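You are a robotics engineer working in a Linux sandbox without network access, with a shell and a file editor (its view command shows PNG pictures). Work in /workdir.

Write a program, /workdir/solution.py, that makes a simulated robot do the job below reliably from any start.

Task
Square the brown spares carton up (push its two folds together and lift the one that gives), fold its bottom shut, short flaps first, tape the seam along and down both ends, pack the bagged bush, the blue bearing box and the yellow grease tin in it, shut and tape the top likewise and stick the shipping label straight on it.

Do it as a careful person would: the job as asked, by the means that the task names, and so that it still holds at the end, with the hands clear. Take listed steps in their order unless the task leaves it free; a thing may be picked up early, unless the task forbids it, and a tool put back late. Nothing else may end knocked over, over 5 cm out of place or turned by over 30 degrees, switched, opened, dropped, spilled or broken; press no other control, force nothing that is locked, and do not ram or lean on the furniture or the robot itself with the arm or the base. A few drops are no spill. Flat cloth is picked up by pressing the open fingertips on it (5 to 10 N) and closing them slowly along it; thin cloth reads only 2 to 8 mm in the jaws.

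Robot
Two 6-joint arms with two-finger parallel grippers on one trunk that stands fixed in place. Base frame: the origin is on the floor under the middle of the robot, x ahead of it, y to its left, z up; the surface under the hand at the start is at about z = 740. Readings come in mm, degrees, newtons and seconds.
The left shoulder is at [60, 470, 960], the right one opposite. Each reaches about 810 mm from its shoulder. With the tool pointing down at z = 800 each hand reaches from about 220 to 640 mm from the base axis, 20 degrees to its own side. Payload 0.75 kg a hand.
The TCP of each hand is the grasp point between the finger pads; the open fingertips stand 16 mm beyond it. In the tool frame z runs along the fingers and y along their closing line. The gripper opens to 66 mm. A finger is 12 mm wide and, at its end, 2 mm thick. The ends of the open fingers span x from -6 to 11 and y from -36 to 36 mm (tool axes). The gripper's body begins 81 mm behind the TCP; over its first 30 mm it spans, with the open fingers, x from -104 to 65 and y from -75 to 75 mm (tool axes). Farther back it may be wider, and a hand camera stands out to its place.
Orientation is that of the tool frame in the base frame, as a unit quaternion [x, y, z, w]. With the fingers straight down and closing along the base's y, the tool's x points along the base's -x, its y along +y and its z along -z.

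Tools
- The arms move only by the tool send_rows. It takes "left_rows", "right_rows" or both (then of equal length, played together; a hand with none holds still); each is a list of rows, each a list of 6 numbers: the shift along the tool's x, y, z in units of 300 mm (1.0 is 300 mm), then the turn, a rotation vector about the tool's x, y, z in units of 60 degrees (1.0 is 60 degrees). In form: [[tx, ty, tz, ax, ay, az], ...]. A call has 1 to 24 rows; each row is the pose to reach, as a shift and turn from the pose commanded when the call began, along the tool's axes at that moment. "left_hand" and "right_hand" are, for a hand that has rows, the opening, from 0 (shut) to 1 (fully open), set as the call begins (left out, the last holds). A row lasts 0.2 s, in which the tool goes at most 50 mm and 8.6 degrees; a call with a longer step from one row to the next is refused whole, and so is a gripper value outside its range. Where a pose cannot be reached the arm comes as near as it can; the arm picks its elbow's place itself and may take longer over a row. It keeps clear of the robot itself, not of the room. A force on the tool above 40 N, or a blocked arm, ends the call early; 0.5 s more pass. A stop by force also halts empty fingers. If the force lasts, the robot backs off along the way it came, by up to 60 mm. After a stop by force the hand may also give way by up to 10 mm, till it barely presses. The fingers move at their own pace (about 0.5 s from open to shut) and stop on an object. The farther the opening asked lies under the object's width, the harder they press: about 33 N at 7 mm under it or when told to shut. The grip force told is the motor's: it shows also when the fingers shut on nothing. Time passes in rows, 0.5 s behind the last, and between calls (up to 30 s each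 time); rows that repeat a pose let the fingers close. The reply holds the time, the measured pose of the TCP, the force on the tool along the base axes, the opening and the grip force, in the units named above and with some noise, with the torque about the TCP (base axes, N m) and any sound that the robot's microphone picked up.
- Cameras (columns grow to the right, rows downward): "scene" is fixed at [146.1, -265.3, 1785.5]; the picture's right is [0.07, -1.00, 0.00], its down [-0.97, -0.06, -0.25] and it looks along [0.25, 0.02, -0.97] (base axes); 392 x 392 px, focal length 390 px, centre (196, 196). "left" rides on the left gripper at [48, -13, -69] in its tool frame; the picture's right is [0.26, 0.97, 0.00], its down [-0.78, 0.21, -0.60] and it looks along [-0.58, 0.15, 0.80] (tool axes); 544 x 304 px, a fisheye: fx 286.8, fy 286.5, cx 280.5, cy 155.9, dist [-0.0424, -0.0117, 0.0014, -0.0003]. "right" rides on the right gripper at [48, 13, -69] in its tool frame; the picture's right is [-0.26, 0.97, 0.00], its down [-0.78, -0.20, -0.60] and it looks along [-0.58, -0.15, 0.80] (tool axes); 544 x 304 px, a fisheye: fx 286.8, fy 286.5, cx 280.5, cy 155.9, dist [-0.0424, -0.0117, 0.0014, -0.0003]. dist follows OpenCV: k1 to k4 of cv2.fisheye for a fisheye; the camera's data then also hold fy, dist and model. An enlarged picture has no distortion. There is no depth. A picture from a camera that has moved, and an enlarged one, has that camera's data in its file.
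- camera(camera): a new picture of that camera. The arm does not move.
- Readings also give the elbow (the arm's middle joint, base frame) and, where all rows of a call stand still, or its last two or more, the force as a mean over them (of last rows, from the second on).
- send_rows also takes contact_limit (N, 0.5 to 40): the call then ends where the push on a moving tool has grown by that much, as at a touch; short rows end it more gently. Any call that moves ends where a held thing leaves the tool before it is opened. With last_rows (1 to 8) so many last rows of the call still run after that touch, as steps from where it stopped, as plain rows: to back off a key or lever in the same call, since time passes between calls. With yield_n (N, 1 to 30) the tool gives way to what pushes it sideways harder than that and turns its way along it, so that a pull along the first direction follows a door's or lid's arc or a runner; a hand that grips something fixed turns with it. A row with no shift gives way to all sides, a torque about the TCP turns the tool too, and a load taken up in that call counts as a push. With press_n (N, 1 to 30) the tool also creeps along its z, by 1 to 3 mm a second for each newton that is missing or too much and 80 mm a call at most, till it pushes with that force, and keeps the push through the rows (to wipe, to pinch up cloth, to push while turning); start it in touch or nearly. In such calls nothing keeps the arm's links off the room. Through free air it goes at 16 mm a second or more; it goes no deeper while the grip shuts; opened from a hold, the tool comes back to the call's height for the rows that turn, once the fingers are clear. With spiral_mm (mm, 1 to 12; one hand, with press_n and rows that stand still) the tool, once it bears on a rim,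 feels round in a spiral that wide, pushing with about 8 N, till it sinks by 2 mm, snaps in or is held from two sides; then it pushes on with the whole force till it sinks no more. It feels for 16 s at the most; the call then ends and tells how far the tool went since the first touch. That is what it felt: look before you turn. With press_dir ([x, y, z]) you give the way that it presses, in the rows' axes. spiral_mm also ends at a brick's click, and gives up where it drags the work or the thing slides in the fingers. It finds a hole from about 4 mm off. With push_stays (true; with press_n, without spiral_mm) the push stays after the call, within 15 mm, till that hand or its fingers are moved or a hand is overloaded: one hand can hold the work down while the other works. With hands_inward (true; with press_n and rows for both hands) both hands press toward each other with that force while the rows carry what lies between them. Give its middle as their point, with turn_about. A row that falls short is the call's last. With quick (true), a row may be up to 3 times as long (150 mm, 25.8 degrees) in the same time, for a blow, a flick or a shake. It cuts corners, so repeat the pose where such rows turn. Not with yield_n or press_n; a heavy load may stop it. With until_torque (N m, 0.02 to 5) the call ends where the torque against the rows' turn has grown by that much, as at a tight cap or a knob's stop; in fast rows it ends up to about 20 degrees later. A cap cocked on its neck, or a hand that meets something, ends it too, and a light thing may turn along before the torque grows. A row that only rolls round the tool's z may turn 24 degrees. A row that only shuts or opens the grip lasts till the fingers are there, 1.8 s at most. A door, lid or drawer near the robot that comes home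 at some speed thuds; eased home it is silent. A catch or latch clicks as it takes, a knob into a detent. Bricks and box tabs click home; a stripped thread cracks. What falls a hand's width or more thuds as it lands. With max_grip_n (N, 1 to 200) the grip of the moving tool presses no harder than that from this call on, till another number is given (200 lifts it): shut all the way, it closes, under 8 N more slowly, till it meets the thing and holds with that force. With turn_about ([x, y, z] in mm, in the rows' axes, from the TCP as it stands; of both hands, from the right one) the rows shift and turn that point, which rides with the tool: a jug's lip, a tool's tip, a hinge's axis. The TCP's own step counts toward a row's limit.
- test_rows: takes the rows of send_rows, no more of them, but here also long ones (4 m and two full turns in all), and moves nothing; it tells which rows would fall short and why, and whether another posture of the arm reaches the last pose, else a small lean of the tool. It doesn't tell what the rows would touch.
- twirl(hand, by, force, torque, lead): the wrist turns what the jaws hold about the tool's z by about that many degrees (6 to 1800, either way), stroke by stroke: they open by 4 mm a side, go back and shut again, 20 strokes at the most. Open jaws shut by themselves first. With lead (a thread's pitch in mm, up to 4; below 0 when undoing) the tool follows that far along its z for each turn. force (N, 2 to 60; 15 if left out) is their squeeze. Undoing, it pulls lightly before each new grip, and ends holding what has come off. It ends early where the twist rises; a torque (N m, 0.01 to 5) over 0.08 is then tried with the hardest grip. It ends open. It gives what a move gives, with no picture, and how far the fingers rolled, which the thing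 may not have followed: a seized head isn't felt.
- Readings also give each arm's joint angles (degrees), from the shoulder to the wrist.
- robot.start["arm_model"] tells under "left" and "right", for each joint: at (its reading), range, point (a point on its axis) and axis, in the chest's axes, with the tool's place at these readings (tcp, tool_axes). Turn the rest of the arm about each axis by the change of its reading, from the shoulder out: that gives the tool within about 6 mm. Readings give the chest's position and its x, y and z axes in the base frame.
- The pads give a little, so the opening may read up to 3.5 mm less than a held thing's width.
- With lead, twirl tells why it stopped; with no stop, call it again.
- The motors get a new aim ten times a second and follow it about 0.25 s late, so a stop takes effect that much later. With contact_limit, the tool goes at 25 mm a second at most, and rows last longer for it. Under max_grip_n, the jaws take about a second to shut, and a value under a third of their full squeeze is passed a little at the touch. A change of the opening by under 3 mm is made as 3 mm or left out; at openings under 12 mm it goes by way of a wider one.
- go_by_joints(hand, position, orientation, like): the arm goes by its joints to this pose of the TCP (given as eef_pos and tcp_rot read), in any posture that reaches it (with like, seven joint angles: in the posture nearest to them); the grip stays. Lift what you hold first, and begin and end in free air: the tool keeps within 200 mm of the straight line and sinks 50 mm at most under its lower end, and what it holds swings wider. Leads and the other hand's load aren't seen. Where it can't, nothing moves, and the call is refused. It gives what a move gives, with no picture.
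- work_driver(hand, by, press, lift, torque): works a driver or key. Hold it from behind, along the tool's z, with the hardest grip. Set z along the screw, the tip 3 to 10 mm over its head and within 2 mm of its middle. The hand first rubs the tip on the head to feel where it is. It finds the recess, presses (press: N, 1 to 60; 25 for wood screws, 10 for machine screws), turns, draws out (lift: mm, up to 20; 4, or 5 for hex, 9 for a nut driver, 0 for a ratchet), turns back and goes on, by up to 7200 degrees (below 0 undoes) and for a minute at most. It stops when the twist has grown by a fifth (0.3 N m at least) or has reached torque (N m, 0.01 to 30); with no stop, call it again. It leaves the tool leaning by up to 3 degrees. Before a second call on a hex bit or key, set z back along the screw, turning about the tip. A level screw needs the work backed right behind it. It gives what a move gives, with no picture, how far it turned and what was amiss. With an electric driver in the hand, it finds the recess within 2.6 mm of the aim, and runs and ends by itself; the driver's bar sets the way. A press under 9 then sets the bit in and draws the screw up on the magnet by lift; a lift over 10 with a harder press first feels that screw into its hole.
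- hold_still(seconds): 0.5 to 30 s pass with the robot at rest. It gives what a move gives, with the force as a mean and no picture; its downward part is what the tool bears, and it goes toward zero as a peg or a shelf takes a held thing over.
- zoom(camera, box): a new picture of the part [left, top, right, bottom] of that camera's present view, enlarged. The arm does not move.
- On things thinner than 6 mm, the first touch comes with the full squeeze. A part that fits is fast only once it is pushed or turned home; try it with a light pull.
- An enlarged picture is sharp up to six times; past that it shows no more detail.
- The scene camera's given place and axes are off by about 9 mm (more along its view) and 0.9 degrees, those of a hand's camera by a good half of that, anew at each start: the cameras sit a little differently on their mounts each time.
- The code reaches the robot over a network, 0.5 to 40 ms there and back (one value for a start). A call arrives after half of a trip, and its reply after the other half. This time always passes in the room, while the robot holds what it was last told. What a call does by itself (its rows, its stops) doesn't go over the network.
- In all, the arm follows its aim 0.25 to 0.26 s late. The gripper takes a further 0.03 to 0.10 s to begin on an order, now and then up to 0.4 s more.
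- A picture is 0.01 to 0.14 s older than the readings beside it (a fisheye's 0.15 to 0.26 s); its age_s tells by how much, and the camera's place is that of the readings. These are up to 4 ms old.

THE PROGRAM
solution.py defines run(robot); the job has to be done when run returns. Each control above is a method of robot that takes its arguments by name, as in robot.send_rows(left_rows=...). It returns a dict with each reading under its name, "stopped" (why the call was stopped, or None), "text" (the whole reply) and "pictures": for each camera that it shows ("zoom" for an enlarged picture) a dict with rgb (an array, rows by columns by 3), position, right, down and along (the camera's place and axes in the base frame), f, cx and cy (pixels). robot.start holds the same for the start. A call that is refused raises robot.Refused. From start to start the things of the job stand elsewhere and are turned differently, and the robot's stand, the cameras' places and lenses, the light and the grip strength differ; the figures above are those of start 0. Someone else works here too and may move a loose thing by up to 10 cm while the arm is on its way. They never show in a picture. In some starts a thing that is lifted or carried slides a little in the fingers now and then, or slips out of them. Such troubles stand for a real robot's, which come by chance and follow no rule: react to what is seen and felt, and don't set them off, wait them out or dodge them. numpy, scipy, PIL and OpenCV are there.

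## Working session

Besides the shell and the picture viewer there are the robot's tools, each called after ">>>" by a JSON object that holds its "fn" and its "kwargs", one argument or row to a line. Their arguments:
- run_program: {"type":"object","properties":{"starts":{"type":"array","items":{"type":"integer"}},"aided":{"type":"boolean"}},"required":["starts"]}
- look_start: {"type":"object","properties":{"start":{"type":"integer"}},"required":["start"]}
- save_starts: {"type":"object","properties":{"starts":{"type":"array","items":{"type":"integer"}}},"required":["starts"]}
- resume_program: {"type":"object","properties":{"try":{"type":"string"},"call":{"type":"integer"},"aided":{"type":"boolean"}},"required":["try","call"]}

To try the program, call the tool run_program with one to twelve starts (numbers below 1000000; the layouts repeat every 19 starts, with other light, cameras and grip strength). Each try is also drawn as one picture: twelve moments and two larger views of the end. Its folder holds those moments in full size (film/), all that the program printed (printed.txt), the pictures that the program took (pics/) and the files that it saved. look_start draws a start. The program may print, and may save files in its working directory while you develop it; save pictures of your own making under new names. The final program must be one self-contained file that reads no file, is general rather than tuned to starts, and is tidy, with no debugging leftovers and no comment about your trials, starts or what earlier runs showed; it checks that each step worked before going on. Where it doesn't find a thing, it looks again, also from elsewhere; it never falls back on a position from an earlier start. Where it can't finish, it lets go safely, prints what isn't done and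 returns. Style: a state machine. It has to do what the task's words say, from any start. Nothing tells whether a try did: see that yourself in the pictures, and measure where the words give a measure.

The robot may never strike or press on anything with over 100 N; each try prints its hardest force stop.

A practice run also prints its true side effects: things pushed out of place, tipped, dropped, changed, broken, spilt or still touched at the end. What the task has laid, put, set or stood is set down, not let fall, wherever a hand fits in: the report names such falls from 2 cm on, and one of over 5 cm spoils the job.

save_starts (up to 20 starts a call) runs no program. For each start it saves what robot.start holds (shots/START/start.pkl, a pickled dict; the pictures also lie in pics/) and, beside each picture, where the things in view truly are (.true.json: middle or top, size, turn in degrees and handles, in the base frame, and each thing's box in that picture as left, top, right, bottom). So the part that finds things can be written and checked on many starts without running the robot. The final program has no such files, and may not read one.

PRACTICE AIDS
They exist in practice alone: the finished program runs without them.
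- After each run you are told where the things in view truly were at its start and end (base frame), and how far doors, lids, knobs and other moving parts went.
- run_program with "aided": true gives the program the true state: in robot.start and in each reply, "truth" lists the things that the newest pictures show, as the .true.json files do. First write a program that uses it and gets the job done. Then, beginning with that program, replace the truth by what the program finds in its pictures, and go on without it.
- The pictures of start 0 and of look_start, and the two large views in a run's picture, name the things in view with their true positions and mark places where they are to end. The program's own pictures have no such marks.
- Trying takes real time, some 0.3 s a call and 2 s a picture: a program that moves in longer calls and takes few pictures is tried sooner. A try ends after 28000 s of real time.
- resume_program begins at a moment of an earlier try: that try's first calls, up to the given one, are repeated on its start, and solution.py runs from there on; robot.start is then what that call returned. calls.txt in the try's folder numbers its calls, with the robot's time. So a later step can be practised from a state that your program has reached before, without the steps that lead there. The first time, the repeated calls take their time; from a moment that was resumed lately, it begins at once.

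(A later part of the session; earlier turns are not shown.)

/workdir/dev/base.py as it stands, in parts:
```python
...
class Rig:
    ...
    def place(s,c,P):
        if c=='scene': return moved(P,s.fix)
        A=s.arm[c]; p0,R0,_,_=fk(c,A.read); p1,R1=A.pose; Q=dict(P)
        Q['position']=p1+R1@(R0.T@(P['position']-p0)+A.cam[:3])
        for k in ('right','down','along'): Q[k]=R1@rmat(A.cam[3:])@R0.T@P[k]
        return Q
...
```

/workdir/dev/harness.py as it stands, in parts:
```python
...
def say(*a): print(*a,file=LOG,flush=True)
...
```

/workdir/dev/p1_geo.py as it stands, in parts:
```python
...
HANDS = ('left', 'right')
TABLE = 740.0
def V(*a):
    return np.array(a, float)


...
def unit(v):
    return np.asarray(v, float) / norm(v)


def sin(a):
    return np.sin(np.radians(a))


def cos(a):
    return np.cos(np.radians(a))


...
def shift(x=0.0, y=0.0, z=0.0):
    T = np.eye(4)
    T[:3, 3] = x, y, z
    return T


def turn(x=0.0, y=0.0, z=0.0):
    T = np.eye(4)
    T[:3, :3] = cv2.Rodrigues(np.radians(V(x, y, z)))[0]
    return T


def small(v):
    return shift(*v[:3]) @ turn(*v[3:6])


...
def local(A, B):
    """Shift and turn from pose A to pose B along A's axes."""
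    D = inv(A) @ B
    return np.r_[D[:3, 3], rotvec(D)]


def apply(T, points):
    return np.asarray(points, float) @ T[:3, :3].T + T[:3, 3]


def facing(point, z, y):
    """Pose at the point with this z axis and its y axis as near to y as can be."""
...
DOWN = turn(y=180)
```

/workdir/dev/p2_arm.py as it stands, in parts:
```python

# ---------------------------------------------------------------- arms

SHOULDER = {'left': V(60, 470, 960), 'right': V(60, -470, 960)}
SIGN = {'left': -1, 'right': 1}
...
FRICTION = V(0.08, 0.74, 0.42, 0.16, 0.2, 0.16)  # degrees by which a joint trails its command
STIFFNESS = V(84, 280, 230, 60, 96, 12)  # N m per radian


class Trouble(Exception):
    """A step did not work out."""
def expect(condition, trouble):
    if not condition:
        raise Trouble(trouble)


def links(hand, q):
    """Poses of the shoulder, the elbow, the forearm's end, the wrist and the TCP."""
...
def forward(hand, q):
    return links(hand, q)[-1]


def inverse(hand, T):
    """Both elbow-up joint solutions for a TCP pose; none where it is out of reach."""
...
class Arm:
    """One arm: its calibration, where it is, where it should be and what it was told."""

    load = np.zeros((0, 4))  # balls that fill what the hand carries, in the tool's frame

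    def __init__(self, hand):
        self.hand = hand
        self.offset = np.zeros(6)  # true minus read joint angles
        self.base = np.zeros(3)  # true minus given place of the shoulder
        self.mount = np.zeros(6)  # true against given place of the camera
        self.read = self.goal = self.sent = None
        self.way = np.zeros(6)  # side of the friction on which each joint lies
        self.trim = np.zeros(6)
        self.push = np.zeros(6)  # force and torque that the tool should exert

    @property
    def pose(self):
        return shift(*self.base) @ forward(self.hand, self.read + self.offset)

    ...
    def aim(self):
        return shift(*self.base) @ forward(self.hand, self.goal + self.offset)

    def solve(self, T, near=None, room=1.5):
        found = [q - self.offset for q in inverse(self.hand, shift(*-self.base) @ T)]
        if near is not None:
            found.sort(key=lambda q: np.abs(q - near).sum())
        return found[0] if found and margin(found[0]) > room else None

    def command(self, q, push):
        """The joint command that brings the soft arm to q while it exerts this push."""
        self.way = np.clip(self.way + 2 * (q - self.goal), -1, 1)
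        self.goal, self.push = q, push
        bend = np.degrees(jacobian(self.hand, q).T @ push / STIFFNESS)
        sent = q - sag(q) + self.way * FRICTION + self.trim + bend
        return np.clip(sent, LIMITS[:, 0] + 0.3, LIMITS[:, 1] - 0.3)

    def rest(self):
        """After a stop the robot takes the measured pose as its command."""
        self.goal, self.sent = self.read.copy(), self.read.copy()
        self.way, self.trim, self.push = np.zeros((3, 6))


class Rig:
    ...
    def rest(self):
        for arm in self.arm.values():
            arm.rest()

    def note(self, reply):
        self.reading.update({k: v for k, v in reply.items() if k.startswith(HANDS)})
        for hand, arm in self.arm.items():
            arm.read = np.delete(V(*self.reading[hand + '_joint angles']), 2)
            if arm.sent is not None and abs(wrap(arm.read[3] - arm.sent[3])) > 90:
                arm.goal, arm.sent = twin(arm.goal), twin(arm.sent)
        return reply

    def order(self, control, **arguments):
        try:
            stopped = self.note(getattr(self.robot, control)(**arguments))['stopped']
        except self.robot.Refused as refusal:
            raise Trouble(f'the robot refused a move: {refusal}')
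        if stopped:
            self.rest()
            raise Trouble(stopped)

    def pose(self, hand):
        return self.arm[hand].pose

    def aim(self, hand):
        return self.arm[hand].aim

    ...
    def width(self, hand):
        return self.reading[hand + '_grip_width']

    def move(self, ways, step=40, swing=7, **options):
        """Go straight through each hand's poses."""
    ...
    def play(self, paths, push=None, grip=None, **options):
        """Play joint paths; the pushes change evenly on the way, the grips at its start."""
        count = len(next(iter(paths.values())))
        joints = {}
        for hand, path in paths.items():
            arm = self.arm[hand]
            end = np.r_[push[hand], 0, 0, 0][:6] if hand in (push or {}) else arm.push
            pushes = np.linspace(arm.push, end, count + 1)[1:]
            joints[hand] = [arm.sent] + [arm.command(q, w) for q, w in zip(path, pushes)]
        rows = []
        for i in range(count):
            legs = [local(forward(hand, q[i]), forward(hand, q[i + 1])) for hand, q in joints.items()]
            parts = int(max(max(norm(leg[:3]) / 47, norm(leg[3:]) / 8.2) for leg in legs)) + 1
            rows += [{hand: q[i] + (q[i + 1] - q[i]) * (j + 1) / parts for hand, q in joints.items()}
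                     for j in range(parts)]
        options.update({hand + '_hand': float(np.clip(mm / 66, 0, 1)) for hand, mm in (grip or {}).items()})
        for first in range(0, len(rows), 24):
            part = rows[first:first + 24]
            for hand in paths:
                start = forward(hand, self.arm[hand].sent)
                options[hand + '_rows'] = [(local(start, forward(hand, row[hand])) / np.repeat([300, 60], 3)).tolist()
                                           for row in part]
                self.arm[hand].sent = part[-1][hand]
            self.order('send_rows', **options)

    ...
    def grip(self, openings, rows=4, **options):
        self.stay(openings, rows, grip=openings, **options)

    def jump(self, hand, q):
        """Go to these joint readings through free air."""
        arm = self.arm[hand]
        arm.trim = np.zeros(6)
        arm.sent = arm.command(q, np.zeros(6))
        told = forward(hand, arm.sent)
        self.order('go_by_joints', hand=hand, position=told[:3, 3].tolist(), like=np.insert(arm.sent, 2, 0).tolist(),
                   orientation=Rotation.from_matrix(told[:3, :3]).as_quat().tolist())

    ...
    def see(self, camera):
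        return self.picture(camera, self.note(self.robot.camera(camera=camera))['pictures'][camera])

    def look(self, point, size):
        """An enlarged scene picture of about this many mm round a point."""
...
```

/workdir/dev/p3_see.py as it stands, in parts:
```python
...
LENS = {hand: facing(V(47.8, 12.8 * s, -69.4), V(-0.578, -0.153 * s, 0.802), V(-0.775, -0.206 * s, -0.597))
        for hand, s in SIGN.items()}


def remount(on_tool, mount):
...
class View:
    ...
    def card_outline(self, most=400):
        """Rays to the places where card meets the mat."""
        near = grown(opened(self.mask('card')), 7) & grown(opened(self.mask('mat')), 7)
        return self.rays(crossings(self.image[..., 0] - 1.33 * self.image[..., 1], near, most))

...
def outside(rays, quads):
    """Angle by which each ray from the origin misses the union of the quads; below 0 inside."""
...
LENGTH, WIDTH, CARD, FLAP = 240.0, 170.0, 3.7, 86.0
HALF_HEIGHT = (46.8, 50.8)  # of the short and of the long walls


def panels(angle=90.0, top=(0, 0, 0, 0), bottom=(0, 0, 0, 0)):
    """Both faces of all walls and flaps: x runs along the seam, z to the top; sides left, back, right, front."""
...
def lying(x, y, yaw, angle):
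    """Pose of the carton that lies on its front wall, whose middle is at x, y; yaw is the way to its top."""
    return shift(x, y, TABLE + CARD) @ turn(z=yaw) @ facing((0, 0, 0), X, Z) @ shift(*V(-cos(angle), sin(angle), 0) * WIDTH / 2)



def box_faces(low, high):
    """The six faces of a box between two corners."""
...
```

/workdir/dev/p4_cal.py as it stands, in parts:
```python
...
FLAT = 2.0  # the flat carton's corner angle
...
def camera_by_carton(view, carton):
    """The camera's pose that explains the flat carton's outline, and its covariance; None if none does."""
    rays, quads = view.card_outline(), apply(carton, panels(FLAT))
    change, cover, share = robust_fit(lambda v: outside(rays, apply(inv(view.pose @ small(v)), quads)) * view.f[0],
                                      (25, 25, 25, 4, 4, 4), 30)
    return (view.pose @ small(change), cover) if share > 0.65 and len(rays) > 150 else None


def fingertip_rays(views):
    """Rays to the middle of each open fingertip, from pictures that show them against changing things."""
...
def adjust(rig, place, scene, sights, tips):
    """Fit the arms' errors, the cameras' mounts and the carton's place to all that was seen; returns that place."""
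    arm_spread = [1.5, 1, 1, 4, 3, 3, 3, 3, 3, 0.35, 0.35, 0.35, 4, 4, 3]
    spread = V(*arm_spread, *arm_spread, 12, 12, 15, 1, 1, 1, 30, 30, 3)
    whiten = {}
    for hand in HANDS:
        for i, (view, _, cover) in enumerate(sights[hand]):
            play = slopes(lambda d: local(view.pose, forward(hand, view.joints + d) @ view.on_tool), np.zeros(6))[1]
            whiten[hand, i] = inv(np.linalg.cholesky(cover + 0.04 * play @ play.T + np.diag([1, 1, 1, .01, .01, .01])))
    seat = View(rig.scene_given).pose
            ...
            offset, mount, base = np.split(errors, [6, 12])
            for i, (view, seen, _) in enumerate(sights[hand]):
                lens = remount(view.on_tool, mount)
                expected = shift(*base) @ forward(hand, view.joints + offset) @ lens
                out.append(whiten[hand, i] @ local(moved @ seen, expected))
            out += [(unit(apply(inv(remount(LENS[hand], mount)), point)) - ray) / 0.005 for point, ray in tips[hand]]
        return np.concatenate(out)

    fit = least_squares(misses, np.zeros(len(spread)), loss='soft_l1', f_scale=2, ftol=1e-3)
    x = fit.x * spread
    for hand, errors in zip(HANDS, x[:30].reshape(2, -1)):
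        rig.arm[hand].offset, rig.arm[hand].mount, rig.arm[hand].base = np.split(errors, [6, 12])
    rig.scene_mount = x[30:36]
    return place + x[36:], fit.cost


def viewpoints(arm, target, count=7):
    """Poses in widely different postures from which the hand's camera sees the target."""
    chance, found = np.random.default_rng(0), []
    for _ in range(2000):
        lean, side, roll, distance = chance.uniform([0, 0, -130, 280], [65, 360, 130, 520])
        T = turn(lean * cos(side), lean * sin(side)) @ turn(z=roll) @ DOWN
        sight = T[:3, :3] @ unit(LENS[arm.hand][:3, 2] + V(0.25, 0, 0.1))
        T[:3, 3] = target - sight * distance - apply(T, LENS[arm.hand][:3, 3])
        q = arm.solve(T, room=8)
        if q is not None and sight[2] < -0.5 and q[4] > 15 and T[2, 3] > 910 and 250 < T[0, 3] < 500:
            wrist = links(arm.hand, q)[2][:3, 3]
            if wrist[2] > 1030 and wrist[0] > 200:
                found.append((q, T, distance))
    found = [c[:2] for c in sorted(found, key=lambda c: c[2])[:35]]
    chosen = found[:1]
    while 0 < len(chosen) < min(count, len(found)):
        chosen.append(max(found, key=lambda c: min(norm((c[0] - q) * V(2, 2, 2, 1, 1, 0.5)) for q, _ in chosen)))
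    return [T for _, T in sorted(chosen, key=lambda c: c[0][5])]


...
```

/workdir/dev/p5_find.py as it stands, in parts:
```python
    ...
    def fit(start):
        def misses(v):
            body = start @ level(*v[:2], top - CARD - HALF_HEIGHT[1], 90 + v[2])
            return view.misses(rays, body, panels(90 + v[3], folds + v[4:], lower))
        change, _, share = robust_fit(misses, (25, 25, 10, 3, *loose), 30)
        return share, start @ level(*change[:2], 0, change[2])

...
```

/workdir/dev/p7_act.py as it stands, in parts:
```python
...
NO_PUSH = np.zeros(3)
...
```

```bash
cd /workdir; python3 - <<'E'
def sub(f,a,b,n=1):
    s=open(f).read(); assert s.count(a)>=1,(f,a); open(f,'w').write(s.replace(a,b) if n==0 else s.replace(a,b,n))
f='dev/p2_arm.py'
s=open(f).read(); a=s.index("    def order("); b=s.index("    def pose(self, hand)")
s=s[:a]+'''    def order(self, control, commands, **arguments):
        """Call a control that brings the arms to these joint commands."""
        try:
            reply = getattr(self.robot, control)(**arguments)
        except self.robot.Refused as refusal:
            for hand in commands:
                self.arm[hand].goal = self.arm[hand].read
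            raise Trouble(f'the robot refused a move: {refusal}')
        for hand, q in commands.items():
            self.arm[hand].sent = q
        if self.note(reply)['stopped']:
            self.rest()
            raise Trouble(reply['stopped'])

'''+s[b:]
open(f,'w').write(s)
sub(f,'''                self.arm[hand].sent = part[-1][hand]
            self.order('send_rows', **options)''','''            self.order('send_rows', part[-1], **options)''')
sub(f,'''        arm.sent = arm.command(q, np.zeros(6))
        told = forward(hand, arm.sent)
        self.order('go_by_joints', hand=hand, position=told[:3, 3].tolist(), like=np.insert(arm.sent, 2, 0).tolist(),''','''        sent = arm.command(q, np.zeros(6))
        told = forward(hand, sent)
        self.order('go_by_joints', {hand: sent}, hand=hand, position=told[:3, 3].tolist(), like=np.insert(sent, 2, 0).tolist(),''')
sub(f,"    load = np.zeros((0, 4))  # balls that fill what the hand carries, in the tool's frame\n\n","")
sub(f,"        self.push = np.zeros(6)  # force and torque that the tool should exert\n","        self.push = np.zeros(6)  # force and torque that the tool should exert\n        self.load = NO_LOAD  # balls that fill what the hand carries, in the tool's frame\n")
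sub(f,"STIFFNESS = V(84, 280, 230, 60, 96, 12)  # N m per radian\n","STIFFNESS = V(84, 280, 230, 60, 96, 12)  # N m per radian\nNO_PUSH, NO_LOAD = np.zeros(3), np.zeros((0, 4))\n")
f='dev/p3_see.py'
sub(f,"        for hand, s in SIGN.items()}\n","        for hand, s in SIGN.items()}\nSIGHT = {hand: unit(LENS[hand][:3, 2] + V(0.25, 0, 0.1)) for hand in HANDS}  # where the fingers hide least\n")
sub(f,"HALF_HEIGHT = (46.8, 50.8)  # of the short and of the long walls\n","HALF_HEIGHT = (46.8, 50.8)  # of the short and of the long walls\nEND, BACK = LENGTH / 2 + CARD, WIDTH / 2 + CARD  # from the middle to the outer face of a short and of a long wall\nOPEN_END, SHUT_END = HALF_HEIGHT[1] + FLAP, HALF_HEIGHT[1] + CARD  # from the middle to an open and to a shut end\n")
sub(f,"WIDTH / 2)\n\n\n\ndef box_faces","WIDTH / 2)\n\n\ndef box_faces")
E
cat > dev/p4_plan.py <<'E'


# ---------------------------------------------------------------- keeping clear of things

HULL = V([0, 60, -96, 17], [0, -60, -96, 17], [0, 28, -97, 23], [0, -28, -97, 23], [0, 0, -135, 32], [0, 0, -168, 33], [0, 0, -200, 38],
         [-70, 0, -135, 24], [-40, 0, -135, 20], [48, 0, -75, 20],
         *[(-92, y, z, 13) for y in (10, -10) for z in (-117, -153)])  # the hand as balls: x, y, z, radius
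PARK = {'left': shift(280, 470, 1050) @ DOWN, 'right': shift(170, -720, 1050) @ DOWN}


def block(pose, *size):
    """An obstacle: a box about this pose."""
    return inv(pose), V(*size) / 2


TABLE_TOP, TRUNK = block(shift(400, 0, TABLE - 500), 3000, 3000, 1000), block(shift(-72, 0, 800), 500, 1210, 64)


def gap(balls, blocks):
    """Least distance between the balls (x, y, z and maybe a radius) and the blocks."""
    least = np.inf
    for frame, half in blocks:
        p = np.abs(apply(frame, balls[:, :3])) - half
        least = min(least, (norm(np.maximum(p, 0), axis=1) + np.minimum(p.max(1), 0) - balls[:, 3:].sum(1)).min())
    return least


def apart(some, others):
    return (norm(some[:, None, :3] - others[:, :3], axis=2) - some[:, None, 3] - others[:, 3]).min()


def carried(pose, balls):
    return np.c_[apply(pose, balls[:, :3]), balls[:, 3:]]


def skin(quads, step=30):
    """Points all over the quads, as balls of no size."""
    rows = [np.linspace(a + (d - a) * t, b + (c - b) * t, int(norm(b - a) / step) + 2)
            for a, b, c, d in quads for t in np.linspace(0, 1, int(norm(d - a) / step) + 2)]
    return np.pad(np.vstack(rows), ((0, 0), (0, 1)))


def hand_hull(tool, opening=66):
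    """Balls that fill the hand; the last four are its fingertips."""
    fingers = [(2, side * (opening / 2 + radius * 0.6), z, radius)
               for z, radius in ((-58, 19), (-32, 14), (-10, 9), (8, 6)) for side in (1, -1)]
    return carried(tool, np.vstack([HULL, fingers]))


def hull(arm, q, opening):
    """Balls that fill the load, the forearm and the hand at these joint readings."""
    _, elbow, fore, _, tool = links(arm.hand, q + arm.offset)
    forearm = np.c_[np.linspace(elbow[:3, 3], fore[:3, 3], 6), np.full(6, 38)]
    return np.vstack([carried(tool, arm.load), forearm, hand_hull(tool, opening)]) + np.r_[arm.base, 0]


def dense(way, step=35, swing=10):
    out = [way[0]]
    for A, B in zip(way, way[1:]):
        leg = local(A, B)
        count = int(max(norm(leg[:3]) / step, norm(leg[3:]) / swing)) + 1
        out += [A @ small(leg * j / count) for j in range(1, count + 1)]
    return out


def rate(arm, way, blocks, opening=66, start=None):
    """How awkward the way is in the arm's best posture for it, and the joints at its start."""
    way, best = dense(way), (np.inf, None)
    for first in [q - arm.offset for q in inverse(arm.hand, shift(*-arm.base) @ way[0])] if start is None else [start]:
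        path = [first]
        for T in way:
            path.append(arm.solve(T, path[-1], 4))
            if path[-1] is None:
                break
        else:
            path = np.array(path[1:])
            balls = np.array([hull(arm, q, opening) for q in path])
            room = min(gap(balls.reshape(-1, 4), [TRUNK, *blocks]), gap(balls[:, len(arm.load):-4].reshape(-1, 4), [TABLE_TOP]))
            jolt = np.abs(np.diff(path, axis=0)).max(initial=0)
            cost = (2 * jolt + 2 * max(0, 25 - np.abs(path[:, 4]).min()) + max(0, 20 - min(map(margin, path)))
                    + 2 * max(0, 32 - path[:, 2].min()) + 0.05 * np.abs(path[:, 3:]).mean(0).sum() + 4 * max(0, 20 - room))
            if room > 0 and jolt < 45 and cost < best[0]:
                best = cost, path[0]
    return best


def choose(arm, make, options, blocks, opening=66, start=None):
    """The option whose way make(*option) is least awkward, and the joints at that way's start."""
    (cost, q), option = min(((rate(arm, make(*option), blocks, opening, start), option) for option in options),
                            key=lambda entry: entry[0][0])
    expect(q is not None, f'the {arm.hand} arm finds no clear way to do it')
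    say('CHOSE', arm.hand, make.__qualname__.replace('.<locals>', ''), V(*option), round(cost), q.round())  # DEV
    return option, q


def choose_both(rig, make, options, blocks):
    """The least awkward ways make(hand, *option) on which the shut hands keep apart; the joints at their starts."""
    rated = [[(*rate(rig.arm[hand], way, blocks, 0), way) for way in (make(hand, *option) for option in options[hand])]
             for hand in HANDS]
    best = np.inf, None
    for left, right in itertools.product(*rated):
        room = min(apart(hand_hull(A, 0), hand_hull(right[2][min(i, len(right[2]) - 1)], 0)) for i, A in enumerate(left[2]))
        cost = left[0] + right[0] + 3 * max(0, 20 - room)
        if room > 3 and cost < best[0]:
            best = cost, (left, right)
    expect(best[1], 'the arms find no clear way to do it')
    say('CHOSE both', round(best[0]), *[(r.index(e) if 0 else round(e[0]), e[1].round()) for r, e in zip(rated, best[1])])  # DEV
    return ({hand: entry[i] for hand, entry in zip(HANDS, best[1])} for i in (2, 1))


def parked(arm):
    return arm.solve(PARK[arm.hand], V(0, 0, 90, 0, 90, 0))


def travel(rig, hand, q, blocks):
    """Go through free air to the joint readings q, by way of higher places where needed."""
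    arm, other = rig.arm[hand], rig.arm[HANDS[hand == 'left']]
    other = hull(other, other.read, rig.width(other.hand))

    def room(a, b):
        balls = np.vstack([hull(arm, a + (b - a) * t, rig.width(hand))
                           for t in np.linspace(0, 1, int(np.abs(b - a).max() / 8) + 3)[1:-1]])
        return min(gap(balls, [TABLE_TOP, TRUNK, *blocks]), apart(balls, other))

    def raised(p, by):
        return V(p[0], max(p[1] - by, -60), *p[2:])

    here, park = arm.goal, parked(arm)
    if np.abs(q - here).max() < 1:
        return
    routes = [[q]] + [[raised(p, by), q] for by in (15, 30) for p in (here, q)]
    routes += [[raised(here, by), raised(q, by), q] for by in (15, 30, 45)] + [[park, q], [raised(here, 30), park, raised(q, 30), q]]
    best = None
    for route in routes:
        least = min(room(a, b) for a, b in zip([here] + route, route))
        if best is None or least > best[0] + 3:
            best = least, route
        if least > 20:
            break
    if best[0] < 15: say('TRAVEL', hand, 'room', round(best[0]), len(best[1]))  # DEV
    expect(best[0] > 0, f'the {hand} arm finds no clear way there')
    for p in best[1]:
        rig.jump(hand, p)


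def withdraw(rig, hand, by=70):
    """Take the hand off whatever it touches."""
    here = rig.aim(hand)
    for T in (shift(z=by) @ here @ shift(z=-20), shift(z=by / 2) @ here @ shift(z=-by / 2), here @ shift(z=-by)):
        with suppress(Trouble):
            return rig.move({hand: T}, step=15, push={hand: NO_PUSH})


def aimed(hand, T, target, distance):
    """The pose T, shifted so that the hand's camera has the target in clear view at this distance."""
    return shift(*target - apply(T, LENS[hand][:3, 3] + SIGHT[hand] * distance)) @ T


def look_from(rig, hand, target, directions, distance, blocks):
    """A picture of the target from the hand's camera, along one of the directions."""
    def make(roll, *direction):
        return [aimed(hand, facing((0, 0, 0), direction, V(cos(roll), sin(roll), 0)) @ inv(facing((0, 0, 0), SIGHT[hand], Y)), target, distance)]

    _, q = choose(rig.arm[hand], make, [(roll, *d) for roll in range(0, 360, 30) for d in directions], blocks)
    travel(rig, hand, q, blocks)
    rig.grip({hand: 66}, 2)
    return rig.see(hand)
E
git mv 2>/dev/null; rm dev/p6_plan.py; mv dev/p5_find.py dev/p6_find.py; mv dev/p4_cal.py dev/p5_cal.py
python3 - <<'E'
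def sub(f,a,b,n=1):
    s=open(f).read(); assert s.count(a)>=1,(f,a); open(f,'w').write(s.replace(a,b) if n==0 else s.replace(a,b,n))
f='/workdir/dev/p5_cal.py'
sub(f,"\n# ------","\n\n# ------")
s=open(f).read(); a=s.index("def viewpoints(")
s=s[:a]+'''def viewpoints(arm, target, blocks, count=7):
    """Widely different postures in which the hand's camera sees the target."""
    chance, found = np.random.default_rng(0), []
    for _ in range(2000):
        lean, side, roll, distance = chance.uniform([0, 0, -130, 280], [65, 360, 130, 520])
        T = aimed(arm.hand, turn(lean * cos(side), lean * sin(side)) @ turn(z=roll) @ DOWN, target, distance)
        q = arm.solve(T, room=8)
        if q is not None and T[2, :3] @ SIGHT[arm.hand] < -0.5 and q[4] > 15 and T[2, 3] > 910 and 250 < T[0, 3] < 500:
            wrist = links(arm.hand, q)[2][:3, 3]
            if wrist[2] > 1030 and wrist[0] > 200 and gap(hull(arm, q, 66), blocks) > 50:
                found.append((distance, q))
    found = [q for _, q in sorted(found, key=lambda entry: entry[0])[:35]]
    chosen = found[:1]
    while 0 < len(chosen) < min(count, len(found)):
        chosen.append(max(found, key=lambda p: min(norm((p - q) * V(2, 2, 2, 1, 1, 0.5)) for q in chosen)))
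    return sorted(chosen, key=lambda q: q[5])


def calibrate(rig, place, blocks):
    """Learn how the arms and cameras truly sit, from the flat carton that lies at this place."""
    carton = lying(*place, FLAT)
    view = rig.look(carton[:3, 3], 600)
    scene = camera_by_carton(view, carton)
    expect(scene, 'the carton does not look flat')
    sights, tips = {}, {}
    for hand in HANDS:
        views = []
        for q in viewpoints(rig.arm[hand], carton[:3, 3], blocks):
            travel(rig, hand, q, blocks)
            rig.grip({hand: 66}, 1)
            views.append(rig.see(hand))
        travel(rig, hand, parked(rig.arm[hand]), blocks)
        fits = [camera_by_carton(v, carton) for v in views]
        sights[hand] = [(v, *fit) for v, fit in zip(views, fits) if fit]
        expect(len(sights[hand]) >= 5, f'the {hand} camera did not make out the carton')
        tips[hand] = fingertip_rays(views)
    again = outside(rig.look(carton[:3, 3], 600).card_outline(), apply(inv(scene[0]) @ carton, panels(FLAT)))
    expect(np.mean(np.abs(again) < 0.002) > 0.6, 'the carton was moved')
    adjust(rig, place, (view.pose, *scene), sights, tips)
    say('CAL', [(len(sights[h]), len(tips[h])) for h in HANDS], *[np.r_[a.offset, a.base, a.mount[:3]] for a in rig.arm.values()])  # DEV
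'''
open(f,'w').write(s)
sub(f,'''the cameras' mounts and the carton's place to all that was seen; returns that place."""''','''the cameras' mounts and the carton's place to all that was seen."""''')
sub(f,'''    fit = least_squares(misses, np.zeros(len(spread)), loss='soft_l1', f_scale=2, ftol=1e-3)
    x = fit.x * spread
''','''    fit = least_squares(misses, np.zeros(len(spread)), loss='soft_l1', f_scale=2, ftol=1e-3)
    say('   cost', round(fit.cost), place + fit.x[36:] * spread[36:])  # DEV
    x = fit.x * spread
''')
sub(f,"    return place + x[36:], fit.cost\n","")
E
grep -n "" dev/p5_cal.py | sed -n 1,12p
```

```text
1:
2:
3:# ---------------------------------------------------------------- calibration on the flat carton
4:
5:FLAT = 2.0  # the flat carton's corner angle
6:FINGER = V([8, 33, 16], [-2, 33, 16], [-13, 33, -24], [18, 50, -24])  # outline of an open finger's end
7:
8:
9:def flat_carton(view):
10:    """Where the flat carton lies in a picture from above: x, y and yaw as in lying(); None if it is not seen."""
11:    points = grid(shift(400, -250, TABLE + 9), 700, 1200, 3)
12:    card = opened(view.at(points, 'card') > 0.5)
```

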